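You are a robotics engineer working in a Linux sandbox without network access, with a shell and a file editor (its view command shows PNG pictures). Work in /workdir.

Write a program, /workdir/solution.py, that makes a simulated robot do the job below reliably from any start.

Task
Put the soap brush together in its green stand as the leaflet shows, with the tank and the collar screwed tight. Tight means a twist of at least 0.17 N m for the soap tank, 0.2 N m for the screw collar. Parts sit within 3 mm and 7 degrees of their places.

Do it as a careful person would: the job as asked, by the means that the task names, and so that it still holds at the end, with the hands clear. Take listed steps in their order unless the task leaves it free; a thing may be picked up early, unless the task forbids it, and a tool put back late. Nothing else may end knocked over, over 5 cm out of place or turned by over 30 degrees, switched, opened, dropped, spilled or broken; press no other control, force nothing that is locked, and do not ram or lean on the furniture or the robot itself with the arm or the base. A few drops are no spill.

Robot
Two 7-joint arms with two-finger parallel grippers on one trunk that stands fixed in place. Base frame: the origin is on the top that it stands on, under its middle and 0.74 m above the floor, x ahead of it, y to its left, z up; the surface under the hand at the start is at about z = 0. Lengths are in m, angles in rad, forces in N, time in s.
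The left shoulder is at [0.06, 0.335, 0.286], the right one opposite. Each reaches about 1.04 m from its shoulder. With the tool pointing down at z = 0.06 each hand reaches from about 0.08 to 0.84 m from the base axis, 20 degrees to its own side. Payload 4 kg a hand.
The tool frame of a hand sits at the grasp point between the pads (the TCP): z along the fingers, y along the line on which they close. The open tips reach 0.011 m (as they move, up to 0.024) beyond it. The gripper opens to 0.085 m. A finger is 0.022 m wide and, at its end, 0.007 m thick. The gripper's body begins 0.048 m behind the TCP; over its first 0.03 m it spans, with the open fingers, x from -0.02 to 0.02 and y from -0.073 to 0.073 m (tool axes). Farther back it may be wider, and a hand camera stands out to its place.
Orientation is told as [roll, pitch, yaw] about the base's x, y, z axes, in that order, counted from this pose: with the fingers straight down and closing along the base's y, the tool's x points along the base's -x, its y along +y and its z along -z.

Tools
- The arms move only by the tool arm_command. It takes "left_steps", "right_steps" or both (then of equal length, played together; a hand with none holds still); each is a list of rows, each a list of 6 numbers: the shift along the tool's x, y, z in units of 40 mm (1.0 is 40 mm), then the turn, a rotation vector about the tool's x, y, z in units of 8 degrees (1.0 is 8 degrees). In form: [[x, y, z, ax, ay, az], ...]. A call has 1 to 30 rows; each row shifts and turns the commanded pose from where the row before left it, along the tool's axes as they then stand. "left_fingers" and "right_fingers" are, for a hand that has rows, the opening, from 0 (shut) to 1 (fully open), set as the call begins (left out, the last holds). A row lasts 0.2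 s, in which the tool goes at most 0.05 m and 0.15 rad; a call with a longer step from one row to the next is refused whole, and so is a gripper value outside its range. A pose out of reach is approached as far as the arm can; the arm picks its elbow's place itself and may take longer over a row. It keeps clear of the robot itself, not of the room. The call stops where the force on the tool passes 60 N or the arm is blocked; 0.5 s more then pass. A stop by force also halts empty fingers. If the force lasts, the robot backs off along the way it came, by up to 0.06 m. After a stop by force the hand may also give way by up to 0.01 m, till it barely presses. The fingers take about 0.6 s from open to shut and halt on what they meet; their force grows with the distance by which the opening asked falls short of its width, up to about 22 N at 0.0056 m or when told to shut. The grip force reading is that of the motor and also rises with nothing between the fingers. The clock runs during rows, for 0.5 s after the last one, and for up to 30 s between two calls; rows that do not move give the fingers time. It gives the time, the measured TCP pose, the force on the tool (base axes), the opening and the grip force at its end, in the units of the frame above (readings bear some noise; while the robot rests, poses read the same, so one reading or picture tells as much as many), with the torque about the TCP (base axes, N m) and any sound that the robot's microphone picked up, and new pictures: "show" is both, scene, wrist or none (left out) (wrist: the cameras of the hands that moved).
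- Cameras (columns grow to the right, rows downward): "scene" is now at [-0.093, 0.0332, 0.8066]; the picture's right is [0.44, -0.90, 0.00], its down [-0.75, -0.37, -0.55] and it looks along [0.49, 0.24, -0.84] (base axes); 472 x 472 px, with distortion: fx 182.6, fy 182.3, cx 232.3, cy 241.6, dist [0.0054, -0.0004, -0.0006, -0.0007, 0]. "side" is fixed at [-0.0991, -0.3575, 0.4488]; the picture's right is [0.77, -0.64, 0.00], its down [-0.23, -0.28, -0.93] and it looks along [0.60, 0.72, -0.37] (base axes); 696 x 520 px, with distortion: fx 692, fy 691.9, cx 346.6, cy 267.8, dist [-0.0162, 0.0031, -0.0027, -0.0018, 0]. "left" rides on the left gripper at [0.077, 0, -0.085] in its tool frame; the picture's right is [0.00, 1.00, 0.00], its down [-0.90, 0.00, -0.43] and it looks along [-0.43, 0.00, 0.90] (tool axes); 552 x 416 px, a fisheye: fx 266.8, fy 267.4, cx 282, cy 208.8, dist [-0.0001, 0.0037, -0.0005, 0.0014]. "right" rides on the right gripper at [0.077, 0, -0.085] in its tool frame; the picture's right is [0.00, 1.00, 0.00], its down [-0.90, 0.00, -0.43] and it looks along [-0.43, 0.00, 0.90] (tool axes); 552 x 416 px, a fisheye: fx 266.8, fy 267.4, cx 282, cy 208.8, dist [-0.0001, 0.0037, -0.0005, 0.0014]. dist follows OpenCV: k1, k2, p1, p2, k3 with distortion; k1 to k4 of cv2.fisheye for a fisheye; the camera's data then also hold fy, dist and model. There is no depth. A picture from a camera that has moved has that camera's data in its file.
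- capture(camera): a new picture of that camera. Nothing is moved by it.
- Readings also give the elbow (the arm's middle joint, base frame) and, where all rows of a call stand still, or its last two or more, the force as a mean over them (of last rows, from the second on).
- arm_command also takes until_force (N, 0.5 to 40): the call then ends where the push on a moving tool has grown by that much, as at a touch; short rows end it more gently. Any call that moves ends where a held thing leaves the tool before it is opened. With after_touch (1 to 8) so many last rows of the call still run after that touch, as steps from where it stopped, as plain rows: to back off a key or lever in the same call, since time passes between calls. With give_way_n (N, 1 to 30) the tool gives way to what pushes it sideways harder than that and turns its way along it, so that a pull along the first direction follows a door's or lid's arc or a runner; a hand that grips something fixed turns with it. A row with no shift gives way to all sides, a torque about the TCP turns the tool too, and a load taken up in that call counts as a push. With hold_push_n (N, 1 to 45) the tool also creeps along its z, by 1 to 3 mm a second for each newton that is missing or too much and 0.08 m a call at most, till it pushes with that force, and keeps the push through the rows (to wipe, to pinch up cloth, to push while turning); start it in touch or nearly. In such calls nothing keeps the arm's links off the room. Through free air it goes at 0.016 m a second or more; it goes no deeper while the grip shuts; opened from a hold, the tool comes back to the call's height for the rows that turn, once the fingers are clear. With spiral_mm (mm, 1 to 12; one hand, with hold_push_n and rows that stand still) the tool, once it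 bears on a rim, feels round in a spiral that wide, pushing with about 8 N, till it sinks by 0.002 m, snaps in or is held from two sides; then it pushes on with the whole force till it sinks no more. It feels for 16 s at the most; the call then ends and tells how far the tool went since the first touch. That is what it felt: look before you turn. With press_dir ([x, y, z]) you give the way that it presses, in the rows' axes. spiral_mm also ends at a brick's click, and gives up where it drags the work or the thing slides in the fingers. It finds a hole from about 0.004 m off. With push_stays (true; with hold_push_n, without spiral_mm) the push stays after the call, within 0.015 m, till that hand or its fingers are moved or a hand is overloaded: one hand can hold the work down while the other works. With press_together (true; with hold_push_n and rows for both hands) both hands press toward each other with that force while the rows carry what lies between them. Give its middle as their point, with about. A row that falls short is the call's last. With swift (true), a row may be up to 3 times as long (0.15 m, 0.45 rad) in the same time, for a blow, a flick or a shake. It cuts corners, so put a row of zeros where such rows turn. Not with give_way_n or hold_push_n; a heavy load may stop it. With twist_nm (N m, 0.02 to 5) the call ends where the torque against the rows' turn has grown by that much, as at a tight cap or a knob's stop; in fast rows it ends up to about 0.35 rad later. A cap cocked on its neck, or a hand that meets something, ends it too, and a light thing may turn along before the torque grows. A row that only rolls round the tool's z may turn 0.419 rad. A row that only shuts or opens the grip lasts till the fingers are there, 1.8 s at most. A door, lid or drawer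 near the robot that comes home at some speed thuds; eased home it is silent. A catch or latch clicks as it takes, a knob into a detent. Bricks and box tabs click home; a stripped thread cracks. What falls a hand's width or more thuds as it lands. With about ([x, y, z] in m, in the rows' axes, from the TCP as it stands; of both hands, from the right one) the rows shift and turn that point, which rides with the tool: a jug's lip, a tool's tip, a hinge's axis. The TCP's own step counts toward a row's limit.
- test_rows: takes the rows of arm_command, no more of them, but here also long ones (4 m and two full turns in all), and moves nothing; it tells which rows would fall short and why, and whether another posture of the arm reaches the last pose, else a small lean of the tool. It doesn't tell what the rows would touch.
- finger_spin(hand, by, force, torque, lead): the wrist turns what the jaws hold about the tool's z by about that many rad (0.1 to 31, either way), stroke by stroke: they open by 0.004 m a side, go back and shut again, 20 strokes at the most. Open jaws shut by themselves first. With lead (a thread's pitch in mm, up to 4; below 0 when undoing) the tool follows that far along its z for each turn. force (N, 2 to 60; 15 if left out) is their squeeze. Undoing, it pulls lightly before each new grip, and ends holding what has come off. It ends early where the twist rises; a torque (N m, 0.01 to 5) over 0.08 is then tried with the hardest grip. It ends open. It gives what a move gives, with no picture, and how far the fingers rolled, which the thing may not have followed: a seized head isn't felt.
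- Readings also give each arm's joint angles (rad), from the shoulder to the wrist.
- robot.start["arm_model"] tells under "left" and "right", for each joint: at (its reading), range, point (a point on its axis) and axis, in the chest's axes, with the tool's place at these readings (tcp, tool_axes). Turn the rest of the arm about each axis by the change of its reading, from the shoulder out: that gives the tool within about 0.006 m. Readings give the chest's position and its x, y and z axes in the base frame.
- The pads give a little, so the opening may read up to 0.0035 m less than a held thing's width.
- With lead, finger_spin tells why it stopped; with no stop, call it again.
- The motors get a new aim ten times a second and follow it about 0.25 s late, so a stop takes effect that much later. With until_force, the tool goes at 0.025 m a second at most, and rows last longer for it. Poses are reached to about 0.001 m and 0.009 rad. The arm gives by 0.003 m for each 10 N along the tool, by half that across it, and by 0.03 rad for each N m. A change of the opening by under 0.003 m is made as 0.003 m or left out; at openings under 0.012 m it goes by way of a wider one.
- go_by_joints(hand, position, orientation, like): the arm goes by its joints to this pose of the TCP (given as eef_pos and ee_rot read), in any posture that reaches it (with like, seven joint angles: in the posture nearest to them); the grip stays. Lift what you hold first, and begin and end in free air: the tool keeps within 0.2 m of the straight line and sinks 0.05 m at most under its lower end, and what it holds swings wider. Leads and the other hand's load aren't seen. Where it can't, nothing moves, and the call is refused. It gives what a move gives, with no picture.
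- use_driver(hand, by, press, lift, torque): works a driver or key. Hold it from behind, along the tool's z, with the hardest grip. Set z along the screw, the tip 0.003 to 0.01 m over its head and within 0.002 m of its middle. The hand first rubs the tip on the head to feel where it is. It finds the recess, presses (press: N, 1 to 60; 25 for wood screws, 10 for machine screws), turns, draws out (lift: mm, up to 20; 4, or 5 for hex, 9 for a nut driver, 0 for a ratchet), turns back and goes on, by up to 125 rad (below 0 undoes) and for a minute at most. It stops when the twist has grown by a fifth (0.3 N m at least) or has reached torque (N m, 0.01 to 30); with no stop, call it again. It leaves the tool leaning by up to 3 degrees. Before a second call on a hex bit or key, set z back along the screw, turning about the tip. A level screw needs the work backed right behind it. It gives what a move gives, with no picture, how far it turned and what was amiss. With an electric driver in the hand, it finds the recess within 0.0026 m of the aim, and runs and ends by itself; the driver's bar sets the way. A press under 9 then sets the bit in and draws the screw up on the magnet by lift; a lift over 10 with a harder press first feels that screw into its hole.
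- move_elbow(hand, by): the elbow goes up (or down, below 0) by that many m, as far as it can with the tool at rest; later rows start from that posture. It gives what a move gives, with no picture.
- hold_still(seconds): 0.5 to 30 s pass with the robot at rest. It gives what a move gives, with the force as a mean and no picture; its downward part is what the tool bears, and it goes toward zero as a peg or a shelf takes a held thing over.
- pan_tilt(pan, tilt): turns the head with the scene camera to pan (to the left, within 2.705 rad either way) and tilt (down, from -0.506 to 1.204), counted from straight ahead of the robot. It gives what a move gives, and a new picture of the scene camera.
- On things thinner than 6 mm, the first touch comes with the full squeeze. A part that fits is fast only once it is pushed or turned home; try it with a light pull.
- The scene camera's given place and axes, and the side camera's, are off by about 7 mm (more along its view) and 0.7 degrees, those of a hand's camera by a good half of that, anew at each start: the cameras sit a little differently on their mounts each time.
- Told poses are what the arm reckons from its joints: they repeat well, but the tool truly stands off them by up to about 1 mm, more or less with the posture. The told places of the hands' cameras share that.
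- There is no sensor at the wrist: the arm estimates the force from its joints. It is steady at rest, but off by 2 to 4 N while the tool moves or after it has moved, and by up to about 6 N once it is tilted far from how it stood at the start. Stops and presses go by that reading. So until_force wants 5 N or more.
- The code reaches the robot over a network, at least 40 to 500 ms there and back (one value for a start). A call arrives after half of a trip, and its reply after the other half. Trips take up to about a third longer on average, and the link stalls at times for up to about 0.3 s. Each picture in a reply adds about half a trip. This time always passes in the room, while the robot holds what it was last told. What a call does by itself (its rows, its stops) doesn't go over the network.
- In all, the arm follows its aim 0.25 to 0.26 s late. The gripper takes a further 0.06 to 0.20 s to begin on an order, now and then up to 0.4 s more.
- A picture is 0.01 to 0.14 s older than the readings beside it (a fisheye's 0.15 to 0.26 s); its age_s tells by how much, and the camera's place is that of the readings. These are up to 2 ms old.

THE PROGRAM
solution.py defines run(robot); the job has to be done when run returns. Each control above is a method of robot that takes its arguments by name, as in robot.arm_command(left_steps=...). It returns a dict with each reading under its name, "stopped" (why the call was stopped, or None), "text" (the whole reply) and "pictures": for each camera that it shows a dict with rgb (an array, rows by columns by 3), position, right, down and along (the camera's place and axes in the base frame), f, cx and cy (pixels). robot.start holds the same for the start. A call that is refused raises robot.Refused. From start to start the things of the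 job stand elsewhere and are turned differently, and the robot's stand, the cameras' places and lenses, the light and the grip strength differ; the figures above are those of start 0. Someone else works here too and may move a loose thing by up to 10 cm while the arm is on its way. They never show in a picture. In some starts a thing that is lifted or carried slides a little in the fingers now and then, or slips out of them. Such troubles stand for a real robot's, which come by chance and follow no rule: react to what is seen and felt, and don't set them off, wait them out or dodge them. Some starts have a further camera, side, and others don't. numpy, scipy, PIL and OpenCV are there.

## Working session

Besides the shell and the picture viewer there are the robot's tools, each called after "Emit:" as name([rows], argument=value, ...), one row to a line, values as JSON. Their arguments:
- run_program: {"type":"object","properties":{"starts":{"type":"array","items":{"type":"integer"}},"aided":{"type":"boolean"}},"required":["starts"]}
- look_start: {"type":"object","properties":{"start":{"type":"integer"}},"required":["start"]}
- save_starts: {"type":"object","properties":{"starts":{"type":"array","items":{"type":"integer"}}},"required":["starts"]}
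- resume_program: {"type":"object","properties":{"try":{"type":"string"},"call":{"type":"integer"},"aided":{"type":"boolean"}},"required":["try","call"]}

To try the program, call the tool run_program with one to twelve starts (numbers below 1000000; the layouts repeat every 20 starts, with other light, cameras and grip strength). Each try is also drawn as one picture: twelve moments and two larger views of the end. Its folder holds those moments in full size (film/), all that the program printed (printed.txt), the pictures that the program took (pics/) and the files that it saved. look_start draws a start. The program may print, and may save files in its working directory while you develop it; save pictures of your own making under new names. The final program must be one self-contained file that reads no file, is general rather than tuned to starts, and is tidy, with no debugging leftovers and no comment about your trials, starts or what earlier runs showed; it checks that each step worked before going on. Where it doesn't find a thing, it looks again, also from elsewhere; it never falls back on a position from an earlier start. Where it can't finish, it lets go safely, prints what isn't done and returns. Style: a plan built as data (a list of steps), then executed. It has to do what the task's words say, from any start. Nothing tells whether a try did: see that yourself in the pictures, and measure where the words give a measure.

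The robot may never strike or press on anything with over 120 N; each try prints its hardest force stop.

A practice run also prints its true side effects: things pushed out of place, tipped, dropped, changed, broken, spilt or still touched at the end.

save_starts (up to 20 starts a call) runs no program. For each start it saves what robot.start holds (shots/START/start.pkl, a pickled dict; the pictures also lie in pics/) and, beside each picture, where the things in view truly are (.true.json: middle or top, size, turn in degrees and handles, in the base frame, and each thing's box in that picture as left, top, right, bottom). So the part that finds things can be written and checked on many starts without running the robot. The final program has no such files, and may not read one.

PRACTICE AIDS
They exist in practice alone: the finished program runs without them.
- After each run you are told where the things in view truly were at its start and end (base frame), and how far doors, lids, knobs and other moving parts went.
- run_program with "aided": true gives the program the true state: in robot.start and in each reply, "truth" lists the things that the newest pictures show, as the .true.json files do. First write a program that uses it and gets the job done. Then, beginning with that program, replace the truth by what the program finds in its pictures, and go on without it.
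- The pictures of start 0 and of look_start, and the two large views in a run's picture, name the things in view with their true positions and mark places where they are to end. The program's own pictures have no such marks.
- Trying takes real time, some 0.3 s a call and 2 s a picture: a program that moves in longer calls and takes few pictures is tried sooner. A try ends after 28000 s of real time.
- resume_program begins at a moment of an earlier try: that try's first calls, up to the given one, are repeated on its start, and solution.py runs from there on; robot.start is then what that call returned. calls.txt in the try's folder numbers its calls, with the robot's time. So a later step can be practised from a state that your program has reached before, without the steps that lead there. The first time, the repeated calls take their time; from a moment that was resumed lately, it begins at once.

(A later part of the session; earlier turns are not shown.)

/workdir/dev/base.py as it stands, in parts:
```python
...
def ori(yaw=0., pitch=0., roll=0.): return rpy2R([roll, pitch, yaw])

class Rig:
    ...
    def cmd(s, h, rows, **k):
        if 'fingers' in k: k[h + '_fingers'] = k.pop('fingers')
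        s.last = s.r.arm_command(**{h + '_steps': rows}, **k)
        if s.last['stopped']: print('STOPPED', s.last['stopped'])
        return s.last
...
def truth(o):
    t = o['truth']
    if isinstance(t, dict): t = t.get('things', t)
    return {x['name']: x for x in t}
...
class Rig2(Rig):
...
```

```bash
cd /workdir; cat > dev/e9.py <<'E'
def run(robot):
    g = Rig2(robot); h = 'left'
    def look(o, tag=''):
        T = truth(o)
        print(tag, o[h+'_eef_pos'], o[h+'_ee_rot'], 'F', o[h+'_wrist_force'], 'T', o[h+'_torque'], o[h+'_width'], o['time_s'], o[h+'_joint angles'][6], [(n[-5:], T[n]['foot_top_z'][0], T[n]['yaw']) for n in ('brush stand', 'bristle head', 'soap tank') if n in T], [l for l in o['text'].split('\n') if not l.startswith(('left', 'right_', 'chest', 'head', 'time'))])
    for stroke in range(4):
        o = g.cmd(h, [[0]*6]*5, hold_push_n=25); look(o, 'press')
        for k in range(8):
            o = g.cmd(h, [[0,0,0,0,0,1]]*3 + [[0]*6]*3, hold_push_n=25); look(o, 'turn')
        g.cmd(h, [[0,0,-0.01,0,0,0]]*2)
        o = g.cmd(h, [[0]*6]*2, fingers=0.85); look(o, 'open')
        o = g.cmd(h, [[0,0,0,0,0,-2.4]]*10); look(o, 'back')
        o = g.cmd(h, [[0]*6]*2, fingers=0.); look(o, 'shut')
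E
cat dev/base.py dev/e9.py > solution.py
```

```text
(no output)
```

Emit:
resume_program(try="007_start3", call=79, aided=true)

```text
start 3: the program ran to its end; ended at 208 s after 52 calls; force stops 0; side effects: sb head is still touched; sb piston is still touched; sb tank is still touched; picture: runs/010_start3/film.png
truly, at the start (base frame, m): brush stand middle [0.364, 0.137, 0.011], turned 129.0 degrees; bristle head middle [0.482, 0.302, 0.019], turned 69.0 degrees; soap valve middle [0.367, 0.303, 0.013], turned -83.0 degrees; pump spring middle [0.269, 0.08, 0.013], turned -114.0 degrees; pump piston middle [0.243, 0.19, 0.014], turned -60.0 degrees; pump button middle [0.443, -0.129, 0.01], turned -62.0 degrees; soap tank middle [0.271, 0.006, 0.026], turned 73.0 degrees; screw collar middle [0.491, 0.196, 0.007], turned 78.0 degrees; caddy divider middle [0.328, -0.193, 0.081], turned 0.0 degrees; olive slice middle [0.411, 0.51, 0.021], turned -90.0 degrees; salami slice middle [0.329, 0.51, 0.021], turned -90.0 degrees; serving board middle [0.429, 0.51, 0.005], turned -90.0 degrees; leaflet middle [0.637, 0.11, 0.133], turned -90.0 degrees; plate hoop middle [0.328, -0.223, 0.052], turned -90.0 degrees; garlic dip middle [0.494, 0.545, 0.024], turned -90.0 degrees; pesto dip middle [0.534, 0.475, 0.024], turned -90.0 degrees
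truly, at the end (base frame, m): brush stand middle [0.366, 0.136, 0.011], turned 125.0 degrees; bristle head middle [0.366, 0.136, 0.025], turned -125.0 degrees; soap valve middle [0.367, 0.135, 0.046], turned 101.0 degrees; pump spring middle [0.368, 0.135, 0.062], turned 87.0 degrees; pump piston middle [0.368, 0.136, 0.079], turned -47.0 degrees; pump button middle [0.443, -0.129, 0.01], turned -62.0 degrees; soap tank middle [0.366, 0.136, 0.061], turned 19.0 degrees; screw collar middle [0.491, 0.196, 0.007], turned 78.0 degrees; caddy divider middle [0.328, -0.193, 0.081], turned 0.0 degrees; plate hoop middle [0.328, -0.253, 0.052], turned -90.0 degrees; plate hoop middle [0.328, -0.223, 0.052], turned -90.0 degrees; plate hoop middle [0.328, -0.283, 0.052], turned -90.0 degrees; plate hoop middle [0.328, -0.313, 0.052], turned -90.0 degrees; plate hoop middle [0.328, -0.343, 0.052], turned -90.0 degrees; leaflet middle [0.637, 0.11, 0.133], turned -90.0 degrees; plate hoop middle [0.328, -0.373, 0.052], turned -90.0 degrees
6, 68.0), (' tank', 0.035, -149.0)] []
shut [0.365, 0.1371, 0.0462] [-0.002, -0.003, -2.997] F [0.6, -0.8, 3.3] T [0.15, 0.27, 0.02] 0.0531 183.3 0.25 [('stand', 0.0, 128.0), (' head', 0.006, 67.0), (' tank', 0.035, -150.0)] []
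press [0.3652, 0.137, 0.0459] [0.0, -0.002, -2.997] F [-2.0, -0.2, 26.2] T [0.25, 0.36, 0.02] 0.0531 184.9 0.253 [('stand', 0.0, 128.0), (' head', 0.006, 67.0), (' tank', 0.035, -149.0)] []
turn [0.3663, 0.1359, 0.046] [0.0, 0.001, 2.869] F [-1.4, -1.9, 23.1] T [0.12, 0.31, 0.21] 0.0531 186.8 0.585 [('stand', 0.0, 127.0), (' head', 0.006, 43.0), (' tank', 0.035, -173.0)] []
turn [0.3664, 0.1362, 0.0459] [0.0, 0.003, 2.451] F [-0.9, 0.8, 23.7] T [-0.03, 0.36, 0.08] 0.0531 188.6 0.909 [('stand', 0.0, 127.0), (' head', 0.006, 19.0), (' tank', 0.035, 163.0)] []
turn [0.367, 0.1361, 0.0459] [0.0, 0.002, 2.033] F [-0.3, 0.8, 24.7] T [-0.05, 0.38, 0.01] 0.0531 190.5 1.211 [('stand', 0.0, 126.0), (' head', 0.006, -5.0), (' tank', 0.035, 139.0)] []
turn [0.3674, 0.1361, 0.046] [-0.002, -0.002, 1.614] F [-0.4, 3.7, 24.1] T [-0.26, 0.25, -0.01] 0.0531 192.4 1.497 [('stand', 0.0, 126.0), (' head', 0.006, -29.0), (' tank', 0.035, 115.0)] []
turn [0.3673, 0.1356, 0.046] [-0.004, 0.0, 1.194] F [-1.6, 0.6, 23.9] T [-0.05, 0.17, 0.16] 0.0531 194.2 1.778 [('stand', 0.0, 126.0), (' head', 0.006, -53.0), (' tank', 0.035, 91.0)] []
turn [0.3674, 0.1353, 0.046] [-0.002, 0.0, 0.776] F [1.2, -0.8, 23.5] T [-0.03, 0.41, 0.03] 0.0531 196.1 2.046 [('stand', 0.0, 125.0), (' head', 0.006, -77.0), (' tank', 0.035, 67.0)] []
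turn [0.3675, 0.1346, 0.046] [-0.003, -0.001, 0.353] F [-0.8, -0.2, 24.8] T [-0.05, 0.39, 0.05] 0.0531 198.0 2.307 [('stand', 0.0, 125.0), (' head', 0.006, -101.0), (' tank', 0.035, 42.0)] []
turn [0.3676, 0.1344, 0.046] [-0.002, -0.007, -0.066] F [-0.9, 0.7, 24.7] T [-0.19, 0.16, 0.04] 0.0531 199.8 2.564 [('stand', 0.0, 124.0), (' head', 0.006, -125.0), (' tank', 0.035, 18.0)] []
open [0.3675, 0.1354, 0.046] [-0.002, -0.005, -0.068] F [-0.5, -0.2, 0.5] T [-0.12, 0.11, 0.01] 0.0729 202.6 2.559 [('stand', 0.0, 124.0), (' head', 0.006, -125.0), (' tank', 0.035, 18.0)] []
back [0.3666, 0.1359, 0.0445] [-0.002, 0.004, -3.0] F [-0.5, -0.6, 23.0] T [0.05, 0.08, 0.08] 0.0729 205.6 0.38 [('stand', 0.0, 125.0), (' head', 0.006, -125.0), (' tank', 0.035, 19.0)] []
shut [0.3673, 0.1357, 0.0445] [0.003, 0.005, -2.998] F [0.4, -1.0, 22.6] T [-0.06, 0.26, 0.02] 0.0541 207.6 0.384 [('stand', 0.0, 125.0), (' head', 0.006, -125.0), (' tank', 0.035, 19.0)] []
```

```bash
cd /workdir; cat runs/010_start3/printed.txt
```

```text
press [0.3651, 0.1367, 0.081] [-0.005, -0.003, -2.997] F [-2.1, 1.0, 22.8] T [0.3, 0.42, 0.0] 0.0515 110.7 -1.614 [('stand', 0.0, 129.0), (' head', 0.006, 78.0), (' tank', 0.04, 69.0)] []
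turn [0.3653, 0.1357, 0.0807] [-0.007, -0.002, 2.865] F [-1.6, 2.1, 24.9] T [0.13, 0.23, 0.05] 0.0515 112.5 -1.255 [('stand', 0.0, 129.0), (' head', 0.006, 77.0), (' tank', 0.039, 44.0)] []
turn [0.3655, 0.1353, 0.0805] [-0.004, 0.0, 2.449] F [-2.2, 0.9, 23.7] T [-0.13, 0.17, 0.09] 0.0515 114.4 -0.887 [('stand', 0.0, 129.0), (' head', 0.006, 77.0), (' tank', 0.039, 21.0)] []
turn [0.3653, 0.1349, 0.0803] [-0.005, 0.002, 2.026] F [-1.0, 1.3, 24.6] T [-0.16, 0.24, 0.07] 0.0515 116.3 -0.511 [('stand', 0.0, 129.0), (' head', 0.006, 76.0), (' tank', 0.039, -4.0)] []
turn [0.3655, 0.1349, 0.0801] [-0.002, 0.002, 1.609] F [-2.9, 0.7, 24.5] T [-0.06, 0.25, -0.14] 0.0515 118.1 -0.126 [('stand', 0.0, 129.0), (' head', 0.006, 76.0), (' tank', 0.039, -28.0)] []
turn [0.3655, 0.1346, 0.0799] [0.0, -0.005, 1.194] F [-0.8, 1.7, 26.0] T [-0.19, 0.32, 0.0] 0.0515 120.0 0.258 [('stand', 0.0, 129.0), (' head', 0.006, 75.0), (' tank', 0.039, -51.0)] []
turn [0.3656, 0.1351, 0.0798] [-0.002, -0.003, 0.775] F [-0.7, 0.0, 24.7] T [0.13, 0.24, 0.03] 0.0515 121.9 0.648 [('stand', 0.0, 129.0), (' head', 0.006, 75.0), (' tank', 0.039, -76.0)] []
turn [0.3655, 0.1353, 0.0796] [-0.002, -0.002, 0.356] F [-2.0, 1.8, 26.6] T [-0.07, -0.09, -0.07] 0.0515 123.7 1.044 [('stand', 0.0, 129.0), (' head', 0.006, 74.0), (' tank', 0.038, -99.0)] []
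turn [0.3656, 0.1354, 0.0794] [0.002, 0.0, -0.065] F [-2.3, 0.8, 25.4] T [-0.17, 0.26, 0.1] 0.0515 125.6 1.445 [('stand', 0.0, 129.0), (' head', 0.006, 74.0), (' tank', 0.038, -124.0)] []
open [0.3653, 0.1359, 0.0798] [0.0, -0.002, -0.064] F [-0.7, 0.4, 0.3] T [0.04, 0.05, 0.04] 0.0723 128.9 1.447 [('stand', 0.0, 129.0), (' head', 0.006, 74.0), (' tank', 0.039, -124.0)] []
back [0.3642, 0.137, 0.0703] [-0.004, 0.0, -2.997] F [-1.1, 0.2, 2.1] T [0.04, -0.07, 0.04] 0.0723 131.9 -0.04 [('stand', 0.0, 129.0), (' head', 0.006, 74.0), (' tank', 0.039, -124.0)] []
shut [0.3642, 0.1367, 0.0706] [-0.002, 0.0, -2.995] F [-1.0, -1.1, -0.4] T [0.1, 0.02, -0.03] 0.0521 133.7 -0.042 [('stand', 0.0, 129.0), (' head', 0.006, 74.0), (' tank', 0.039, -124.0)] []
press [0.3648, 0.1367, 0.0699] [0.0, 0.0, -2.995] F [-5.0, -0.1, 25.2] T [0.22, 0.17, -0.01] 0.0521 135.3 -0.04 [('stand', 0.0, 129.0), (' head', 0.006, 74.0), (' tank', 0.038, -124.0)] []
turn [0.3651, 0.1369, 0.0697] [-0.002, 0.002, 2.873] F [-3.3, 1.5, 24.7] T [0.22, 0.08, -0.09] 0.0521 137.2 0.267 [('stand', 0.0, 129.0), (' head', 0.006, 74.0), (' tank', 0.038, -148.0)] []
turn [0.3655, 0.1368, 0.0696] [-0.004, 0.0, 2.452] F [-4.5, 1.6, 23.3] T [-0.21, 0.11, 0.05] 0.0521 139.1 0.569 [('stand', 0.0, 129.0), (' head', 0.006, 73.0), (' tank', 0.038, -172.0)] []
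turn [0.3659, 0.1369, 0.0694] [-0.004, 0.002, 2.034] F [-1.5, 3.6, 24.5] T [0.06, 0.27, 0.01] 0.0521 141.0 0.871 [('stand', 0.0, 128.0), (' head', 0.006, 73.0), (' tank', 0.038, 164.0)] []
turn [0.3668, 0.1366, 0.0692] [0.0, 0.0, 1.611] F [-3.3, 3.3, 25.8] T [-0.01, 0.16, 0.1] 0.0521 142.8 1.166 [('stand', 0.0, 128.0), (' head', 0.006, 73.0), (' tank', 0.037, 140.0)] []
turn [0.3673, 0.1361, 0.0691] [-0.002, -0.003, 1.197] F [-2.3, 2.3, 25.9] T [-0.06, 0.13, 0.0] 0.0521 144.7 1.447 [('stand', 0.0, 128.0), (' head', 0.006, 72.0), (' tank', 0.037, 116.0)] []
turn [0.3676, 0.1356, 0.0689] [-0.002, -0.002, 0.771] F [-0.5, 0.4, 25.6] T [-0.01, 0.4, 0.01] 0.0521 146.6 1.74 [('stand', 0.0, 128.0), (' head', 0.006, 72.0), (' tank', 0.037, 92.0)] []
turn [0.3683, 0.1351, 0.0687] [-0.002, 0.0, 0.354] F [-1.4, -0.7, 27.3] T [-0.04, 0.3, 0.02] 0.0521 148.4 2.026 [('stand', 0.0, 128.0), (' head', 0.006, 72.0), (' tank', 0.037, 68.0)] []
turn [0.3681, 0.1346, 0.0682] [-0.001, -0.001, -0.068] F [-1.8, -0.4, 24.5] T [-0.08, -0.13, 0.14] 0.0521 150.3 2.318 [('stand', 0.0, 128.0), (' head', 0.006, 71.0), (' tank', 0.036, 44.0)] []
open [0.3676, 0.135, 0.0687] [0.0, -0.003, -0.069] F [-1.7, -0.1, 1.2] T [-0.13, -0.26, 0.06] 0.0729 153.2 2.313 [('stand', 0.0, 128.0), (' head', 0.006, 71.0), (' tank', 0.037, 44.0)] []
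back [0.3647, 0.1372, 0.058] [-0.006, 0.002, -2.99] F [0.4, 0.4, 2.8] T [-0.13, 0.23, -0.15] 0.0729 156.2 0.086 [('stand', 0.0, 128.0), (' head', 0.006, 71.0), (' tank', 0.037, 44.0)] []
shut [0.3648, 0.1369, 0.0581] [-0.007, 0.002, -2.993] F [0.3, -0.9, 2.3] T [0.02, 0.17, -0.16] 0.0512 158.2 0.086 [('stand', 0.0, 128.0), (' head', 0.006, 71.0), (' tank', 0.037, 43.0)] []
press [0.3651, 0.1367, 0.0577] [-0.004, 0.002, -2.993] F [-1.6, 0.1, 22.6] T [0.08, 0.25, -0.15] 0.0512 159.9 0.087 [('stand', 0.0, 128.0), (' head', 0.006, 71.0), (' tank', 0.037, 43.0)] []
turn [0.3658, 0.1369, 0.0576] [-0.002, -0.002, 2.869] F [-1.3, 1.5, 23.8] T [0.12, 0.32, 0.0] 0.0512 161.8 0.41 [('stand', 0.0, 128.0), (' head', 0.006, 70.0), (' tank', 0.036, 19.0)] []
turn [0.3663, 0.137, 0.0573] [-0.002, 0.002, 2.454] F [-1.5, 1.3, 24.8] T [0.02, 0.35, -0.08] 0.0512 163.7 0.717 [('stand', 0.0, 128.0), (' head', 0.006, 70.0), (' tank', 0.036, -5.0)] []
turn [0.3668, 0.1369, 0.057] [-0.002, 0.0, 2.032] F [-3.1, 1.6, 25.2] T [-0.05, -0.02, 0.09] 0.0512 165.5 1.012 [('stand', 0.0, 128.0), (' head', 0.006, 70.0), (' tank', 0.036, -29.0)] []
turn [0.3672, 0.1367, 0.0568] [-0.003, 0.003, 1.615] F [-1.6, 1.4, 23.3] T [0.08, 0.05, 0.04] 0.0512 167.4 1.302 [('stand', 0.0, 128.0), (' head', 0.006, 69.0), (' tank', 0.036, -53.0)] []
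turn [0.3676, 0.136, 0.0567] [-0.005, -0.002, 1.192] F [-1.9, 1.6, 24.9] T [-0.15, -0.12, 0.03] 0.0512 169.3 1.578 [('stand', 0.0, 128.0), (' head', 0.006, 69.0), (' tank', 0.035, -77.0)] []
turn [0.368, 0.1356, 0.0566] [-0.005, -0.002, 0.778] F [-1.6, 2.3, 24.5] T [-0.21, 0.04, 0.07] 0.0512 171.2 1.848 [('stand', 0.0, 128.0), (' head', 0.006, 69.0), (' tank', 0.035, -101.0)] []
turn [0.3683, 0.1352, 0.0566] [-0.005, 0.0, 0.356] F [-0.1, 0.3, 25.3] T [-0.15, 0.37, 0.07] 0.0512 173.1 2.126 [('stand', 0.0, 128.0), (' head', 0.006, 68.0), (' tank', 0.035, -125.0)] []
turn [0.3682, 0.1348, 0.0564] [-0.003, -0.005, -0.066] F [0.3, -0.5, 25.1] T [0.0, 0.54, 0.04] 0.0512 175.0 2.398 [('stand', 0.0, 128.0), (' head', 0.005, 68.0), (' tank', 0.035, -149.0)] []
open [0.3673, 0.1353, 0.0566] [-0.003, -0.003, -0.066] F [-1.3, -0.9, 0.6] T [0.26, 0.04, 0.03] 0.0719 178.3 2.389 [('stand', 0.0, 128.0), (' head', 0.006, 68.0), (' tank', 0.035, -149.0)] []
back [0.3649, 0.1372, 0.0462] [-0.004, -0.003, -2.994] F [0.1, -0.6, -0.4] T [0.07, 0.18, 0.04] 0.0719 181.3 0.246 [('stand', 0.0, 128.0), (' head', 0.006, 68.0), (' tank', 0.035, -149.0)] []
shut [0.365, 0.1371, 0.0462] [-0.002, -0.003, -2.997] F [0.6, -0.8, 3.3] T [0.15, 0.27, 0.02] 0.0531 183.3 0.25 [('stand', 0.0, 128.0), (' head', 0.006, 67.0), (' tank', 0.035, -150.0)] []
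press [0.3652, 0.137, 0.0459] [0.0, -0.002, -2.997] F [-2.0, -0.2, 26.2] T [0.25, 0.36, 0.02] 0.0531 184.9 0.253 [('stand', 0.0, 128.0), (' head', 0.006, 67.0), (' tank', 0.035, -149.0)] []
turn [0.3663, 0.1359, 0.046] [0.0, 0.001, 2.869] F [-1.4, -1.9, 23.1] T [0.12, 0.31, 0.21] 0.0531 186.8 0.585 [('stand', 0.0, 127.0), (' head', 0.006, 43.0), (' tank', 0.035, -173.0)] []
turn [0.3664, 0.1362, 0.0459] [0.0, 0.003, 2.451] F [-0.9, 0.8, 23.7] T [-0.03, 0.36, 0.08] 0.0531 188.6 0.909 [('stand', 0.0, 127.0), (' head', 0.006, 19.0), (' tank', 0.035, 163.0)] []
turn [0.367, 0.1361, 0.0459] [0.0, 0.002, 2.033] F [-0.3, 0.8, 24.7] T [-0.05, 0.38, 0.01] 0.0531 190.5 1.211 [('stand', 0.0, 126.0), (' head', 0.006, -5.0), (' tank', 0.035, 139.0)] []
turn [0.3674, 0.1361, 0.046] [-0.002, -0.002, 1.614] F [-0.4, 3.7, 24.1] T [-0.26, 0.25, -0.01] 0.0531 192.4 1.497 [('stand', 0.0, 126.0), (' head', 0.006, -29.0), (' tank', 0.035, 115.0)] []
turn [0.3673, 0.1356, 0.046] [-0.004, 0.0, 1.194] F [-1.6, 0.6, 23.9] T [-0.05, 0.17, 0.16] 0.0531 194.2 1.778 [('stand', 0.0, 126.0), (' head', 0.006, -53.0), (' tank', 0.035, 91.0)] []
turn [0.3674, 0.1353, 0.046] [-0.002, 0.0, 0.776] F [1.2, -0.8, 23.5] T [-0.03, 0.41, 0.03] 0.0531 196.1 2.046 [('stand', 0.0, 125.0), (' head', 0.006, -77.0), (' tank', 0.035, 67.0)] []
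turn [0.3675, 0.1346, 0.046] [-0.003, -0.001, 0.353] F [-0.8, -0.2, 24.8] T [-0.05, 0.39, 0.05] 0.0531 198.0 2.307 [('stand', 0.0, 125.0), (' head', 0.006, -101.0), (' tank', 0.035, 42.0)] []
turn [0.3676, 0.1344, 0.046] [-0.002, -0.007, -0.066] F [-0.9, 0.7, 24.7] T [-0.19, 0.16, 0.04] 0.0531 199.8 2.564 [('stand', 0.0, 124.0), (' head', 0.006, -125.0), (' tank', 0.035, 18.0)] []
open [0.3675, 0.1354, 0.046] [-0.002, -0.005, -0.068] F [-0.5, -0.2, 0.5] T [-0.12, 0.11, 0.01] 0.0729 202.6 2.559 [('stand', 0.0, 124.0), (' head', 0.006, -125.0), (' tank', 0.035, 18.0)] []
back [0.3666, 0.1359, 0.0445] [-0.002, 0.004, -3.0] F [-0.5, -0.6, 23.0] T [0.05, 0.08, 0.08] 0.0729 205.6 0.38 [('stand', 0.0, 125.0), (' head', 0.006, -125.0), (' tank', 0.035, 19.0)] []
shut [0.3673, 0.1357, 0.0445] [0.003, 0.005, -2.998] F [0.4, -1.0, 22.6] T [-0.06, 0.26, 0.02] 0.0541 207.6 0.384 [('stand', 0.0, 125.0), (' head', 0.006, -125.0), (' tank', 0.035, 19.0)] []
```

```bash
cd /workdir; cat > dev/kin.py <<'E'
def skew(a): return np.array([[0, -a[2], a[1]], [a[2], 0, -a[0]], [-a[1], a[0], 0.]])
class Kin:
    def __init__(s, start, h):
        m = start['arm_model'][h]
        C = np.array(start['chest axes'], float).T; c = np.array(start['chest position'], float)
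        s.at = np.array(m['at']); s.lim = np.array(m['range'])
        s.pt = np.array(m['point']) @ C.T + c
        s.ax = np.array(m['axis']) @ C.T; s.ax /= np.linalg.norm(s.ax, axis=1)[:, None]
        s.tcp = C @ np.array(m['tcp']) + c
        s.R = Rot.from_matrix(C @ np.array(m['tool_axes']).T).as_matrix()
        s.K = [skew(a) for a in s.ax]; s.K2 = [k @ k for k in s.K]
    def fk(s, q):
        R = np.eye(3); t = np.zeros(3); P = np.zeros((7, 3)); A = np.zeros((7, 3))
        for i in range(7):
            P[i] = R @ s.pt[i] + t; A[i] = R @ s.ax[i]
            d = q[i] - s.at[i]
            R = R @ (np.eye(3) + math.sin(d) * s.K[i] + (1 - math.cos(d)) * s.K2[i])
            t = P[i] - R @ s.pt[i]
        return R @ s.tcp + t, R @ s.R, P, A
    def ik(s, p, R, q, q3=0., n=60):
        q = np.array(q, float); q[2] = q3; free = [0, 1, 3, 4, 5, 6]
        for i in range(n):
            p0, Ra, P, A = s.fk(q)
            e = np.r_[p - p0, 0.3 * Rot.from_matrix(R @ Ra.T).as_rotvec()]
            if np.linalg.norm(e) < 1e-4: break
            J = np.vstack([np.cross(A, p0 - P).T, 0.3 * A.T])[:, free]
            d = J.T @ np.linalg.solve(J @ J.T + 1e-4 * np.eye(6), e)
            q[free] += d * min(1, 0.5 / np.abs(d).max())
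        q = (q + np.pi) % (2 * np.pi) - np.pi
        return q, np.linalg.norm(e)
E
cat > t2.py <<'E'
exec(open('dev/base.py').read()); exec(open('dev/kin.py').read())
np.set_printoptions(precision=3,suppress=True,linewidth=200)
d=pickle.load(open('shots/3/start.pkl','rb'))
for h in ('left','right'):
    k=Kin(d,h); p,R,P,A=k.fk(np.zeros(7)); print(h,p,R,P,A,sep='\n')
k=Kin(d,'left'); print(k.fk([-0.136, 0.777, -1.056, 2.075, 0.923, 0.874, -1.618])[:2])
k=Kin(d,'right')
for psi in (40,60,80,100,120):
    R=ori(math.radians(psi),-math.radians(70)); p=np.array([0.364,0.137,0.04])
    for seed in ([0.9,1.0,0,2.2,0,-1.5,3],[0.9,1.0,0,2.2,3,1.5,0]):
        q,e=k.ik(p,R,seed); print(psi,q,e,k.fk(q)[2][[3,5]].ravel())
E
python3 t2.py
```

```text
left
[0.06  0.329 1.331]
[[-1.  0. -0.]
 [-0. -1. -0.]
 [-0. -0.  1.]]
[[0.06  0.33  0.158]
 [0.06  0.335 0.286]
 [0.06  0.342 0.496]
 [0.06  0.335 0.707]
 [0.06  0.329 0.915]
 [0.06  0.329 1.021]
 [0.06  0.329 1.189]]
[[ 0.  0. -1.]
 [-0.  1.  0.]
 [-0.  0.  1.]
 [-0.  1. -0.]
 [-0.  0.  1.]
 [-0.  1. -0.]
 [-0. -0.  1.]]
right
[ 0.06  -0.329  1.33 ]
[[-1.  0.  0.]
 [-0. -1.  0.]
 [ 0.  0.  1.]]
[[ 0.06  -0.33   0.158]
 [ 0.06  -0.335  0.286]
 [ 0.06  -0.342  0.496]
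 [ 0.06  -0.335  0.707]
 [ 0.06  -0.329  0.915]
 [ 0.06  -0.329  1.021]
 [ 0.06  -0.329  1.188]]
[[ 0.  0.  1.]
 [-0.  1.  0.]
 [ 0.  0. -1.]
 [-0.  1. -0.]
 [-0. -0. -1.]
 [-0.  1.  0.]
 [-0. -0. -1.]]
(array([0.365, 0.138, 0.081]), array([[ 0.989,  0.145, -0.004],
       [ 0.145, -0.989,  0.006],
       [-0.003, -0.007, -1.   ]]))
40 [ 1.284  1.184  0.     2.276 -0.549 -1.491  2.967] 3.1710193441510416e-05 [ 0.175  0.042  0.445  0.141 -0.05   0.146]
40 [ 1.287  1.184  0.     2.275  2.59   1.49  -0.175] 2.3964789344205483e-05 [ 0.174  0.043  0.444  0.141 -0.05   0.146]
60 [ 0.931  1.212  0.     2.345  0.109 -1.634 -3.095] 1.610141639859966e-06 [ 0.3   -0.017  0.434  0.219 -0.115  0.146]
60 [ 0.934  1.213  0.     2.345 -3.035  1.635  0.046] 1.500151651962876e-06 [ 0.299 -0.016  0.433  0.218 -0.115  0.146]
80 [ 0.615  1.167  0.     2.217  0.736 -1.399 -2.969] 2.5487300369672146e-06 [ 0.379 -0.111  0.451  0.314 -0.149  0.146]
80 [ 0.617  1.168  0.     2.219 -2.407  1.401  0.174] 8.020169836008199e-06 [ 0.379 -0.11   0.451  0.313 -0.149  0.146]
100 [ 0.469  1.144  0.     1.95   1.293 -1.208  3.093] 2.7427811480548094e-06 [ 0.404 -0.162  0.46   0.415 -0.149  0.146]
100 [ 0.469  1.144  0.     1.952 -1.849  1.209 -0.046] 1.4535858098490497e-05 [ 0.404 -0.162  0.46   0.414 -0.149  0.146]
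120 [ 0.445  1.192  0.     1.601  1.767 -1.27   2.777] 1.5154538405934533e-06 [ 0.415 -0.167  0.442  0.51  -0.115  0.146]
120 [ 0.444  1.192  0.     1.603 -1.375  1.27  -0.362] 8.477536342279233e-06 [ 0.416 -0.167  0.441  0.509 -0.115  0.146]
```

```bash
cd /workdir && ls && cat dev/base.py && cat dev/kin.py && cat mont.py && cat show.py
```

```text
dev
mont.py
pics
runs
shots
show.py
solution.py
start0
t1.py
t2.py
v
import math, json, pickle
import numpy as np, cv2
from scipy.spatial.transform import Rotation as Rot

R0 = np.diag([-1.0, 1.0, -1.0])
CAM_P = np.array([0.077, 0, -0.085])
def rpy2R(r): return Rot.from_euler('xyz', r).as_matrix() @ R0
def R2rpy(R): return Rot.from_matrix(R @ R0).as_euler('xyz')
def ori(yaw=0., pitch=0., roll=0.): return rpy2R([roll, pitch, yaw])

class Rig:
    def __init__(s, robot):
        s.r = robot; s.last = robot.start; s.log = []
    def pose(s, h):
        return np.array(s.last[h + '_eef_pos'], float), rpy2R(s.last[h + '_ee_rot'])
    def rows(s, p0, Ra, p1, Rb, step=0.04, turn=0.13):
        rv = Rot.from_matrix(Ra.T @ Rb).as_rotvec()
        n = max(1, math.ceil(np.linalg.norm(p1 - p0) / step), math.ceil(np.linalg.norm(rv) / turn))
        out = []; R = Ra; dR = Rot.from_rotvec(rv / n).as_matrix()
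        for i in range(n):
            out.append([*(R.T @ (p1 - p0) / n / 0.04), *(rv / n / math.radians(8))])
            R = R @ dR
        return [[float(x) for x in r] for r in out]
    def cmd(s, h, rows, **k):
        if 'fingers' in k: k[h + '_fingers'] = k.pop('fingers')
        s.last = s.r.arm_command(**{h + '_steps': rows}, **k)
        if s.last['stopped']: print('STOPPED', s.last['stopped'])
        return s.last
    def move(s, h, p, R=None, step=0.04, **k):
        p0, Ra = s.pose(h)
        if R is None: R = Ra
        rows = s.rows(p0, Ra, np.array(p, float), R, step)
        while len(rows) > 30:
            kk = dict(k); kk.pop('show', None)
            s.cmd(h, rows[:30], **kk); rows = rows[30:]
        o = s.cmd(h, rows, **k)
        q, Rq = s.pose(h)
        print('move', h, np.round(p, 4), 'err', np.round((q - p) * 1000, 1), np.round(Rot.from_matrix(Rq @ R.T).as_rotvec(), 3), 'F', o[h + '_wrist_force'], 'T', o[h + '_torque'], 'w', o[h + '_width'], 't', o['time_s'], 'q', o[h + '_joint angles'], o[h + '_elbow'])
        return o
def truth(o):
    t = o['truth']
    if isinstance(t, dict): t = t.get('things', t)
    return {x['name']: x for x in t}
def tip(w): return 0.011 + math.sqrt(0.0575**2 - (w/2 - 0.0057)**2) - 0.044
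NAMES = ["brush stand","bristle head","soap valve","pump spring","pump piston","soap tank","pump button","screw collar"]
def tr(o, *names):
    T = truth(o)
    for n in names:
        t = T.get(n)
        print('     T', n, t and (t['centre'], t['yaw'], t['tilt'], t['foot_top_z']))
    return T
def fine(g, h, p, R, n=3, **k):
    g.move(h, p, R, **k)
    for i in range(n):
        q, Rq = g.pose(h)
        if np.linalg.norm(q - p) < 0.0004: break
        g.move(h, p, R)
class Rig2(Rig):
    def __init__(s, robot):
        super().__init__(robot)
        s.aim = {h: Rig.pose(s, h) for h in ('left', 'right')}
    def sync(s, h): s.aim[h] = Rig.pose(s, h)
    def move(s, h, p, R=None, step=0.04, quiet=False, **k):
        p0, Ra = s.aim[h]; p = np.array(p, float)
        if R is None: R = Ra
        rows = s.rows(p0, Ra, p, R, step)
        while len(rows) > 30:
            kk = dict(k); kk.pop('show', None)
            s.cmd(h, rows[:30], **kk); rows = rows[30:]
        o = s.cmd(h, rows, **k)
        q, Rq = s.pose(h)
        s.aim[h] = (p, R)
        if o['stopped'] or 'out of reach' in o['text']:
            s.sync(h); print('  SHORT', [l for l in o['text'].split('\n') if 'reach' in l])
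        if not quiet: print('move', h, np.round(p, 4), 'err', np.round((q - p) * 1000, 1), np.round(Rot.from_matrix(Rq @ R.T).as_rotvec(), 3), 'F', o[h + '_wrist_force'], 'T', o[h + '_torque'], 'w', o[h + '_width'], 't', o['time_s'], 'q', o[h + '_joint angles'])
        return o
def extra(o):
    print('   TEXT', [l for l in o['text'].split('\n') if not l.startswith(('left_', 'right_', 'chest', 'head', 'time'))])
def skew(a): return np.array([[0, -a[2], a[1]], [a[2], 0, -a[0]], [-a[1], a[0], 0.]])
class Kin:
    def __init__(s, start, h):
        m = start['arm_model'][h]
        C = np.array(start['chest axes'], float).T; c = np.array(start['chest position'], float)
        s.at = np.array(m['at']); s.lim = np.array(m['range'])
        s.pt = np.array(m['point']) @ C.T + c
        s.ax = np.array(m['axis']) @ C.T; s.ax /= np.linalg.norm(s.ax, axis=1)[:, None]
        s.tcp = C @ np.array(m['tcp']) + c
        s.R = Rot.from_matrix(C @ np.array(m['tool_axes']).T).as_matrix()
        s.K = [skew(a) for a in s.ax]; s.K2 = [k @ k for k in s.K]
    def fk(s, q):
        R = np.eye(3); t = np.zeros(3); P = np.zeros((7, 3)); A = np.zeros((7, 3))
        for i in range(7):
            P[i] = R @ s.pt[i] + t; A[i] = R @ s.ax[i]
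            d = q[i] - s.at[i]
            R = R @ (np.eye(3) + math.sin(d) * s.K[i] + (1 - math.cos(d)) * s.K2[i])
            t = P[i] - R @ s.pt[i]
        return R @ s.tcp + t, R @ s.R, P, A
    def ik(s, p, R, q, q3=0., n=60):
        q = np.array(q, float); q[2] = q3; free = [0, 1, 3, 4, 5, 6]
        for i in range(n):
            p0, Ra, P, A = s.fk(q)
            e = np.r_[p - p0, 0.3 * Rot.from_matrix(R @ Ra.T).as_rotvec()]
            if np.linalg.norm(e) < 1e-4: break
            J = np.vstack([np.cross(A, p0 - P).T, 0.3 * A.T])[:, free]
            d = J.T @ np.linalg.solve(J @ J.T + 1e-4 * np.eye(6), e)
            q[free] += d * min(1, 0.5 / np.abs(d).max())
        q = (q + np.pi) % (2 * np.pi) - np.pi
        return q, np.linalg.norm(e)
import sys,cv2,numpy as np
def mont(files,out,cols,scale=1.0,rot=False,labels=None):
    ims=[]
    for i,f in enumerate(files):
        im=cv2.imread(f) if isinstance(f,str) else f
        if rot: im=im[::-1,::-1].copy()
        im=cv2.resize(im,None,fx=scale,fy=scale,interpolation=cv2.INTER_CUBIC if scale>1 else cv2.INTER_AREA)
        if labels: cv2.putText(im,str(labels[i]),(5,18),0,0.6,(0,255,255),2)
        ims.append(im)
    h=max(i.shape[0] for i in ims); w=max(i.shape[1] for i in ims)
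    rows=(len(ims)+cols-1)//cols
    M=np.zeros((rows*h,cols*w,3),np.uint8)
    for k,im in enumerate(ims):
        M[k//cols*h:k//cols*h+im.shape[0],k%cols*w:k%cols*w+im.shape[1]]=im
    cv2.imwrite(out,M)
import json,glob,pickle,numpy as np
names=["brush stand","bristle head","soap valve","pump spring","pump piston","pump button","soap tank","screw collar","leaflet"]
allnames={}
for s in range(20):
    T={}
    for f in glob.glob(f'shots/{s}/pics/*.true.json'):
        for t in json.load(open(f))['things']: T[t['name']]=t
    d=pickle.load(open(f'shots/{s}/start.pkl','rb'))
    print('START',s,list(d['pictures']),d['left_eef_pos'],d['right_eef_pos'],d['left_ee_rot'],d['right_ee_rot'],d['head pan, tilt'],d['chest position'])
    for n in names:
        t=T.get(n)
        print('   ',n,t and (t['centre'],t['size'],t['yaw'],t['tilt'],t['foot_top_z']))
    print('    other:',[(n,T[n]['centre'][:2]) for n in T if n not in names])
```

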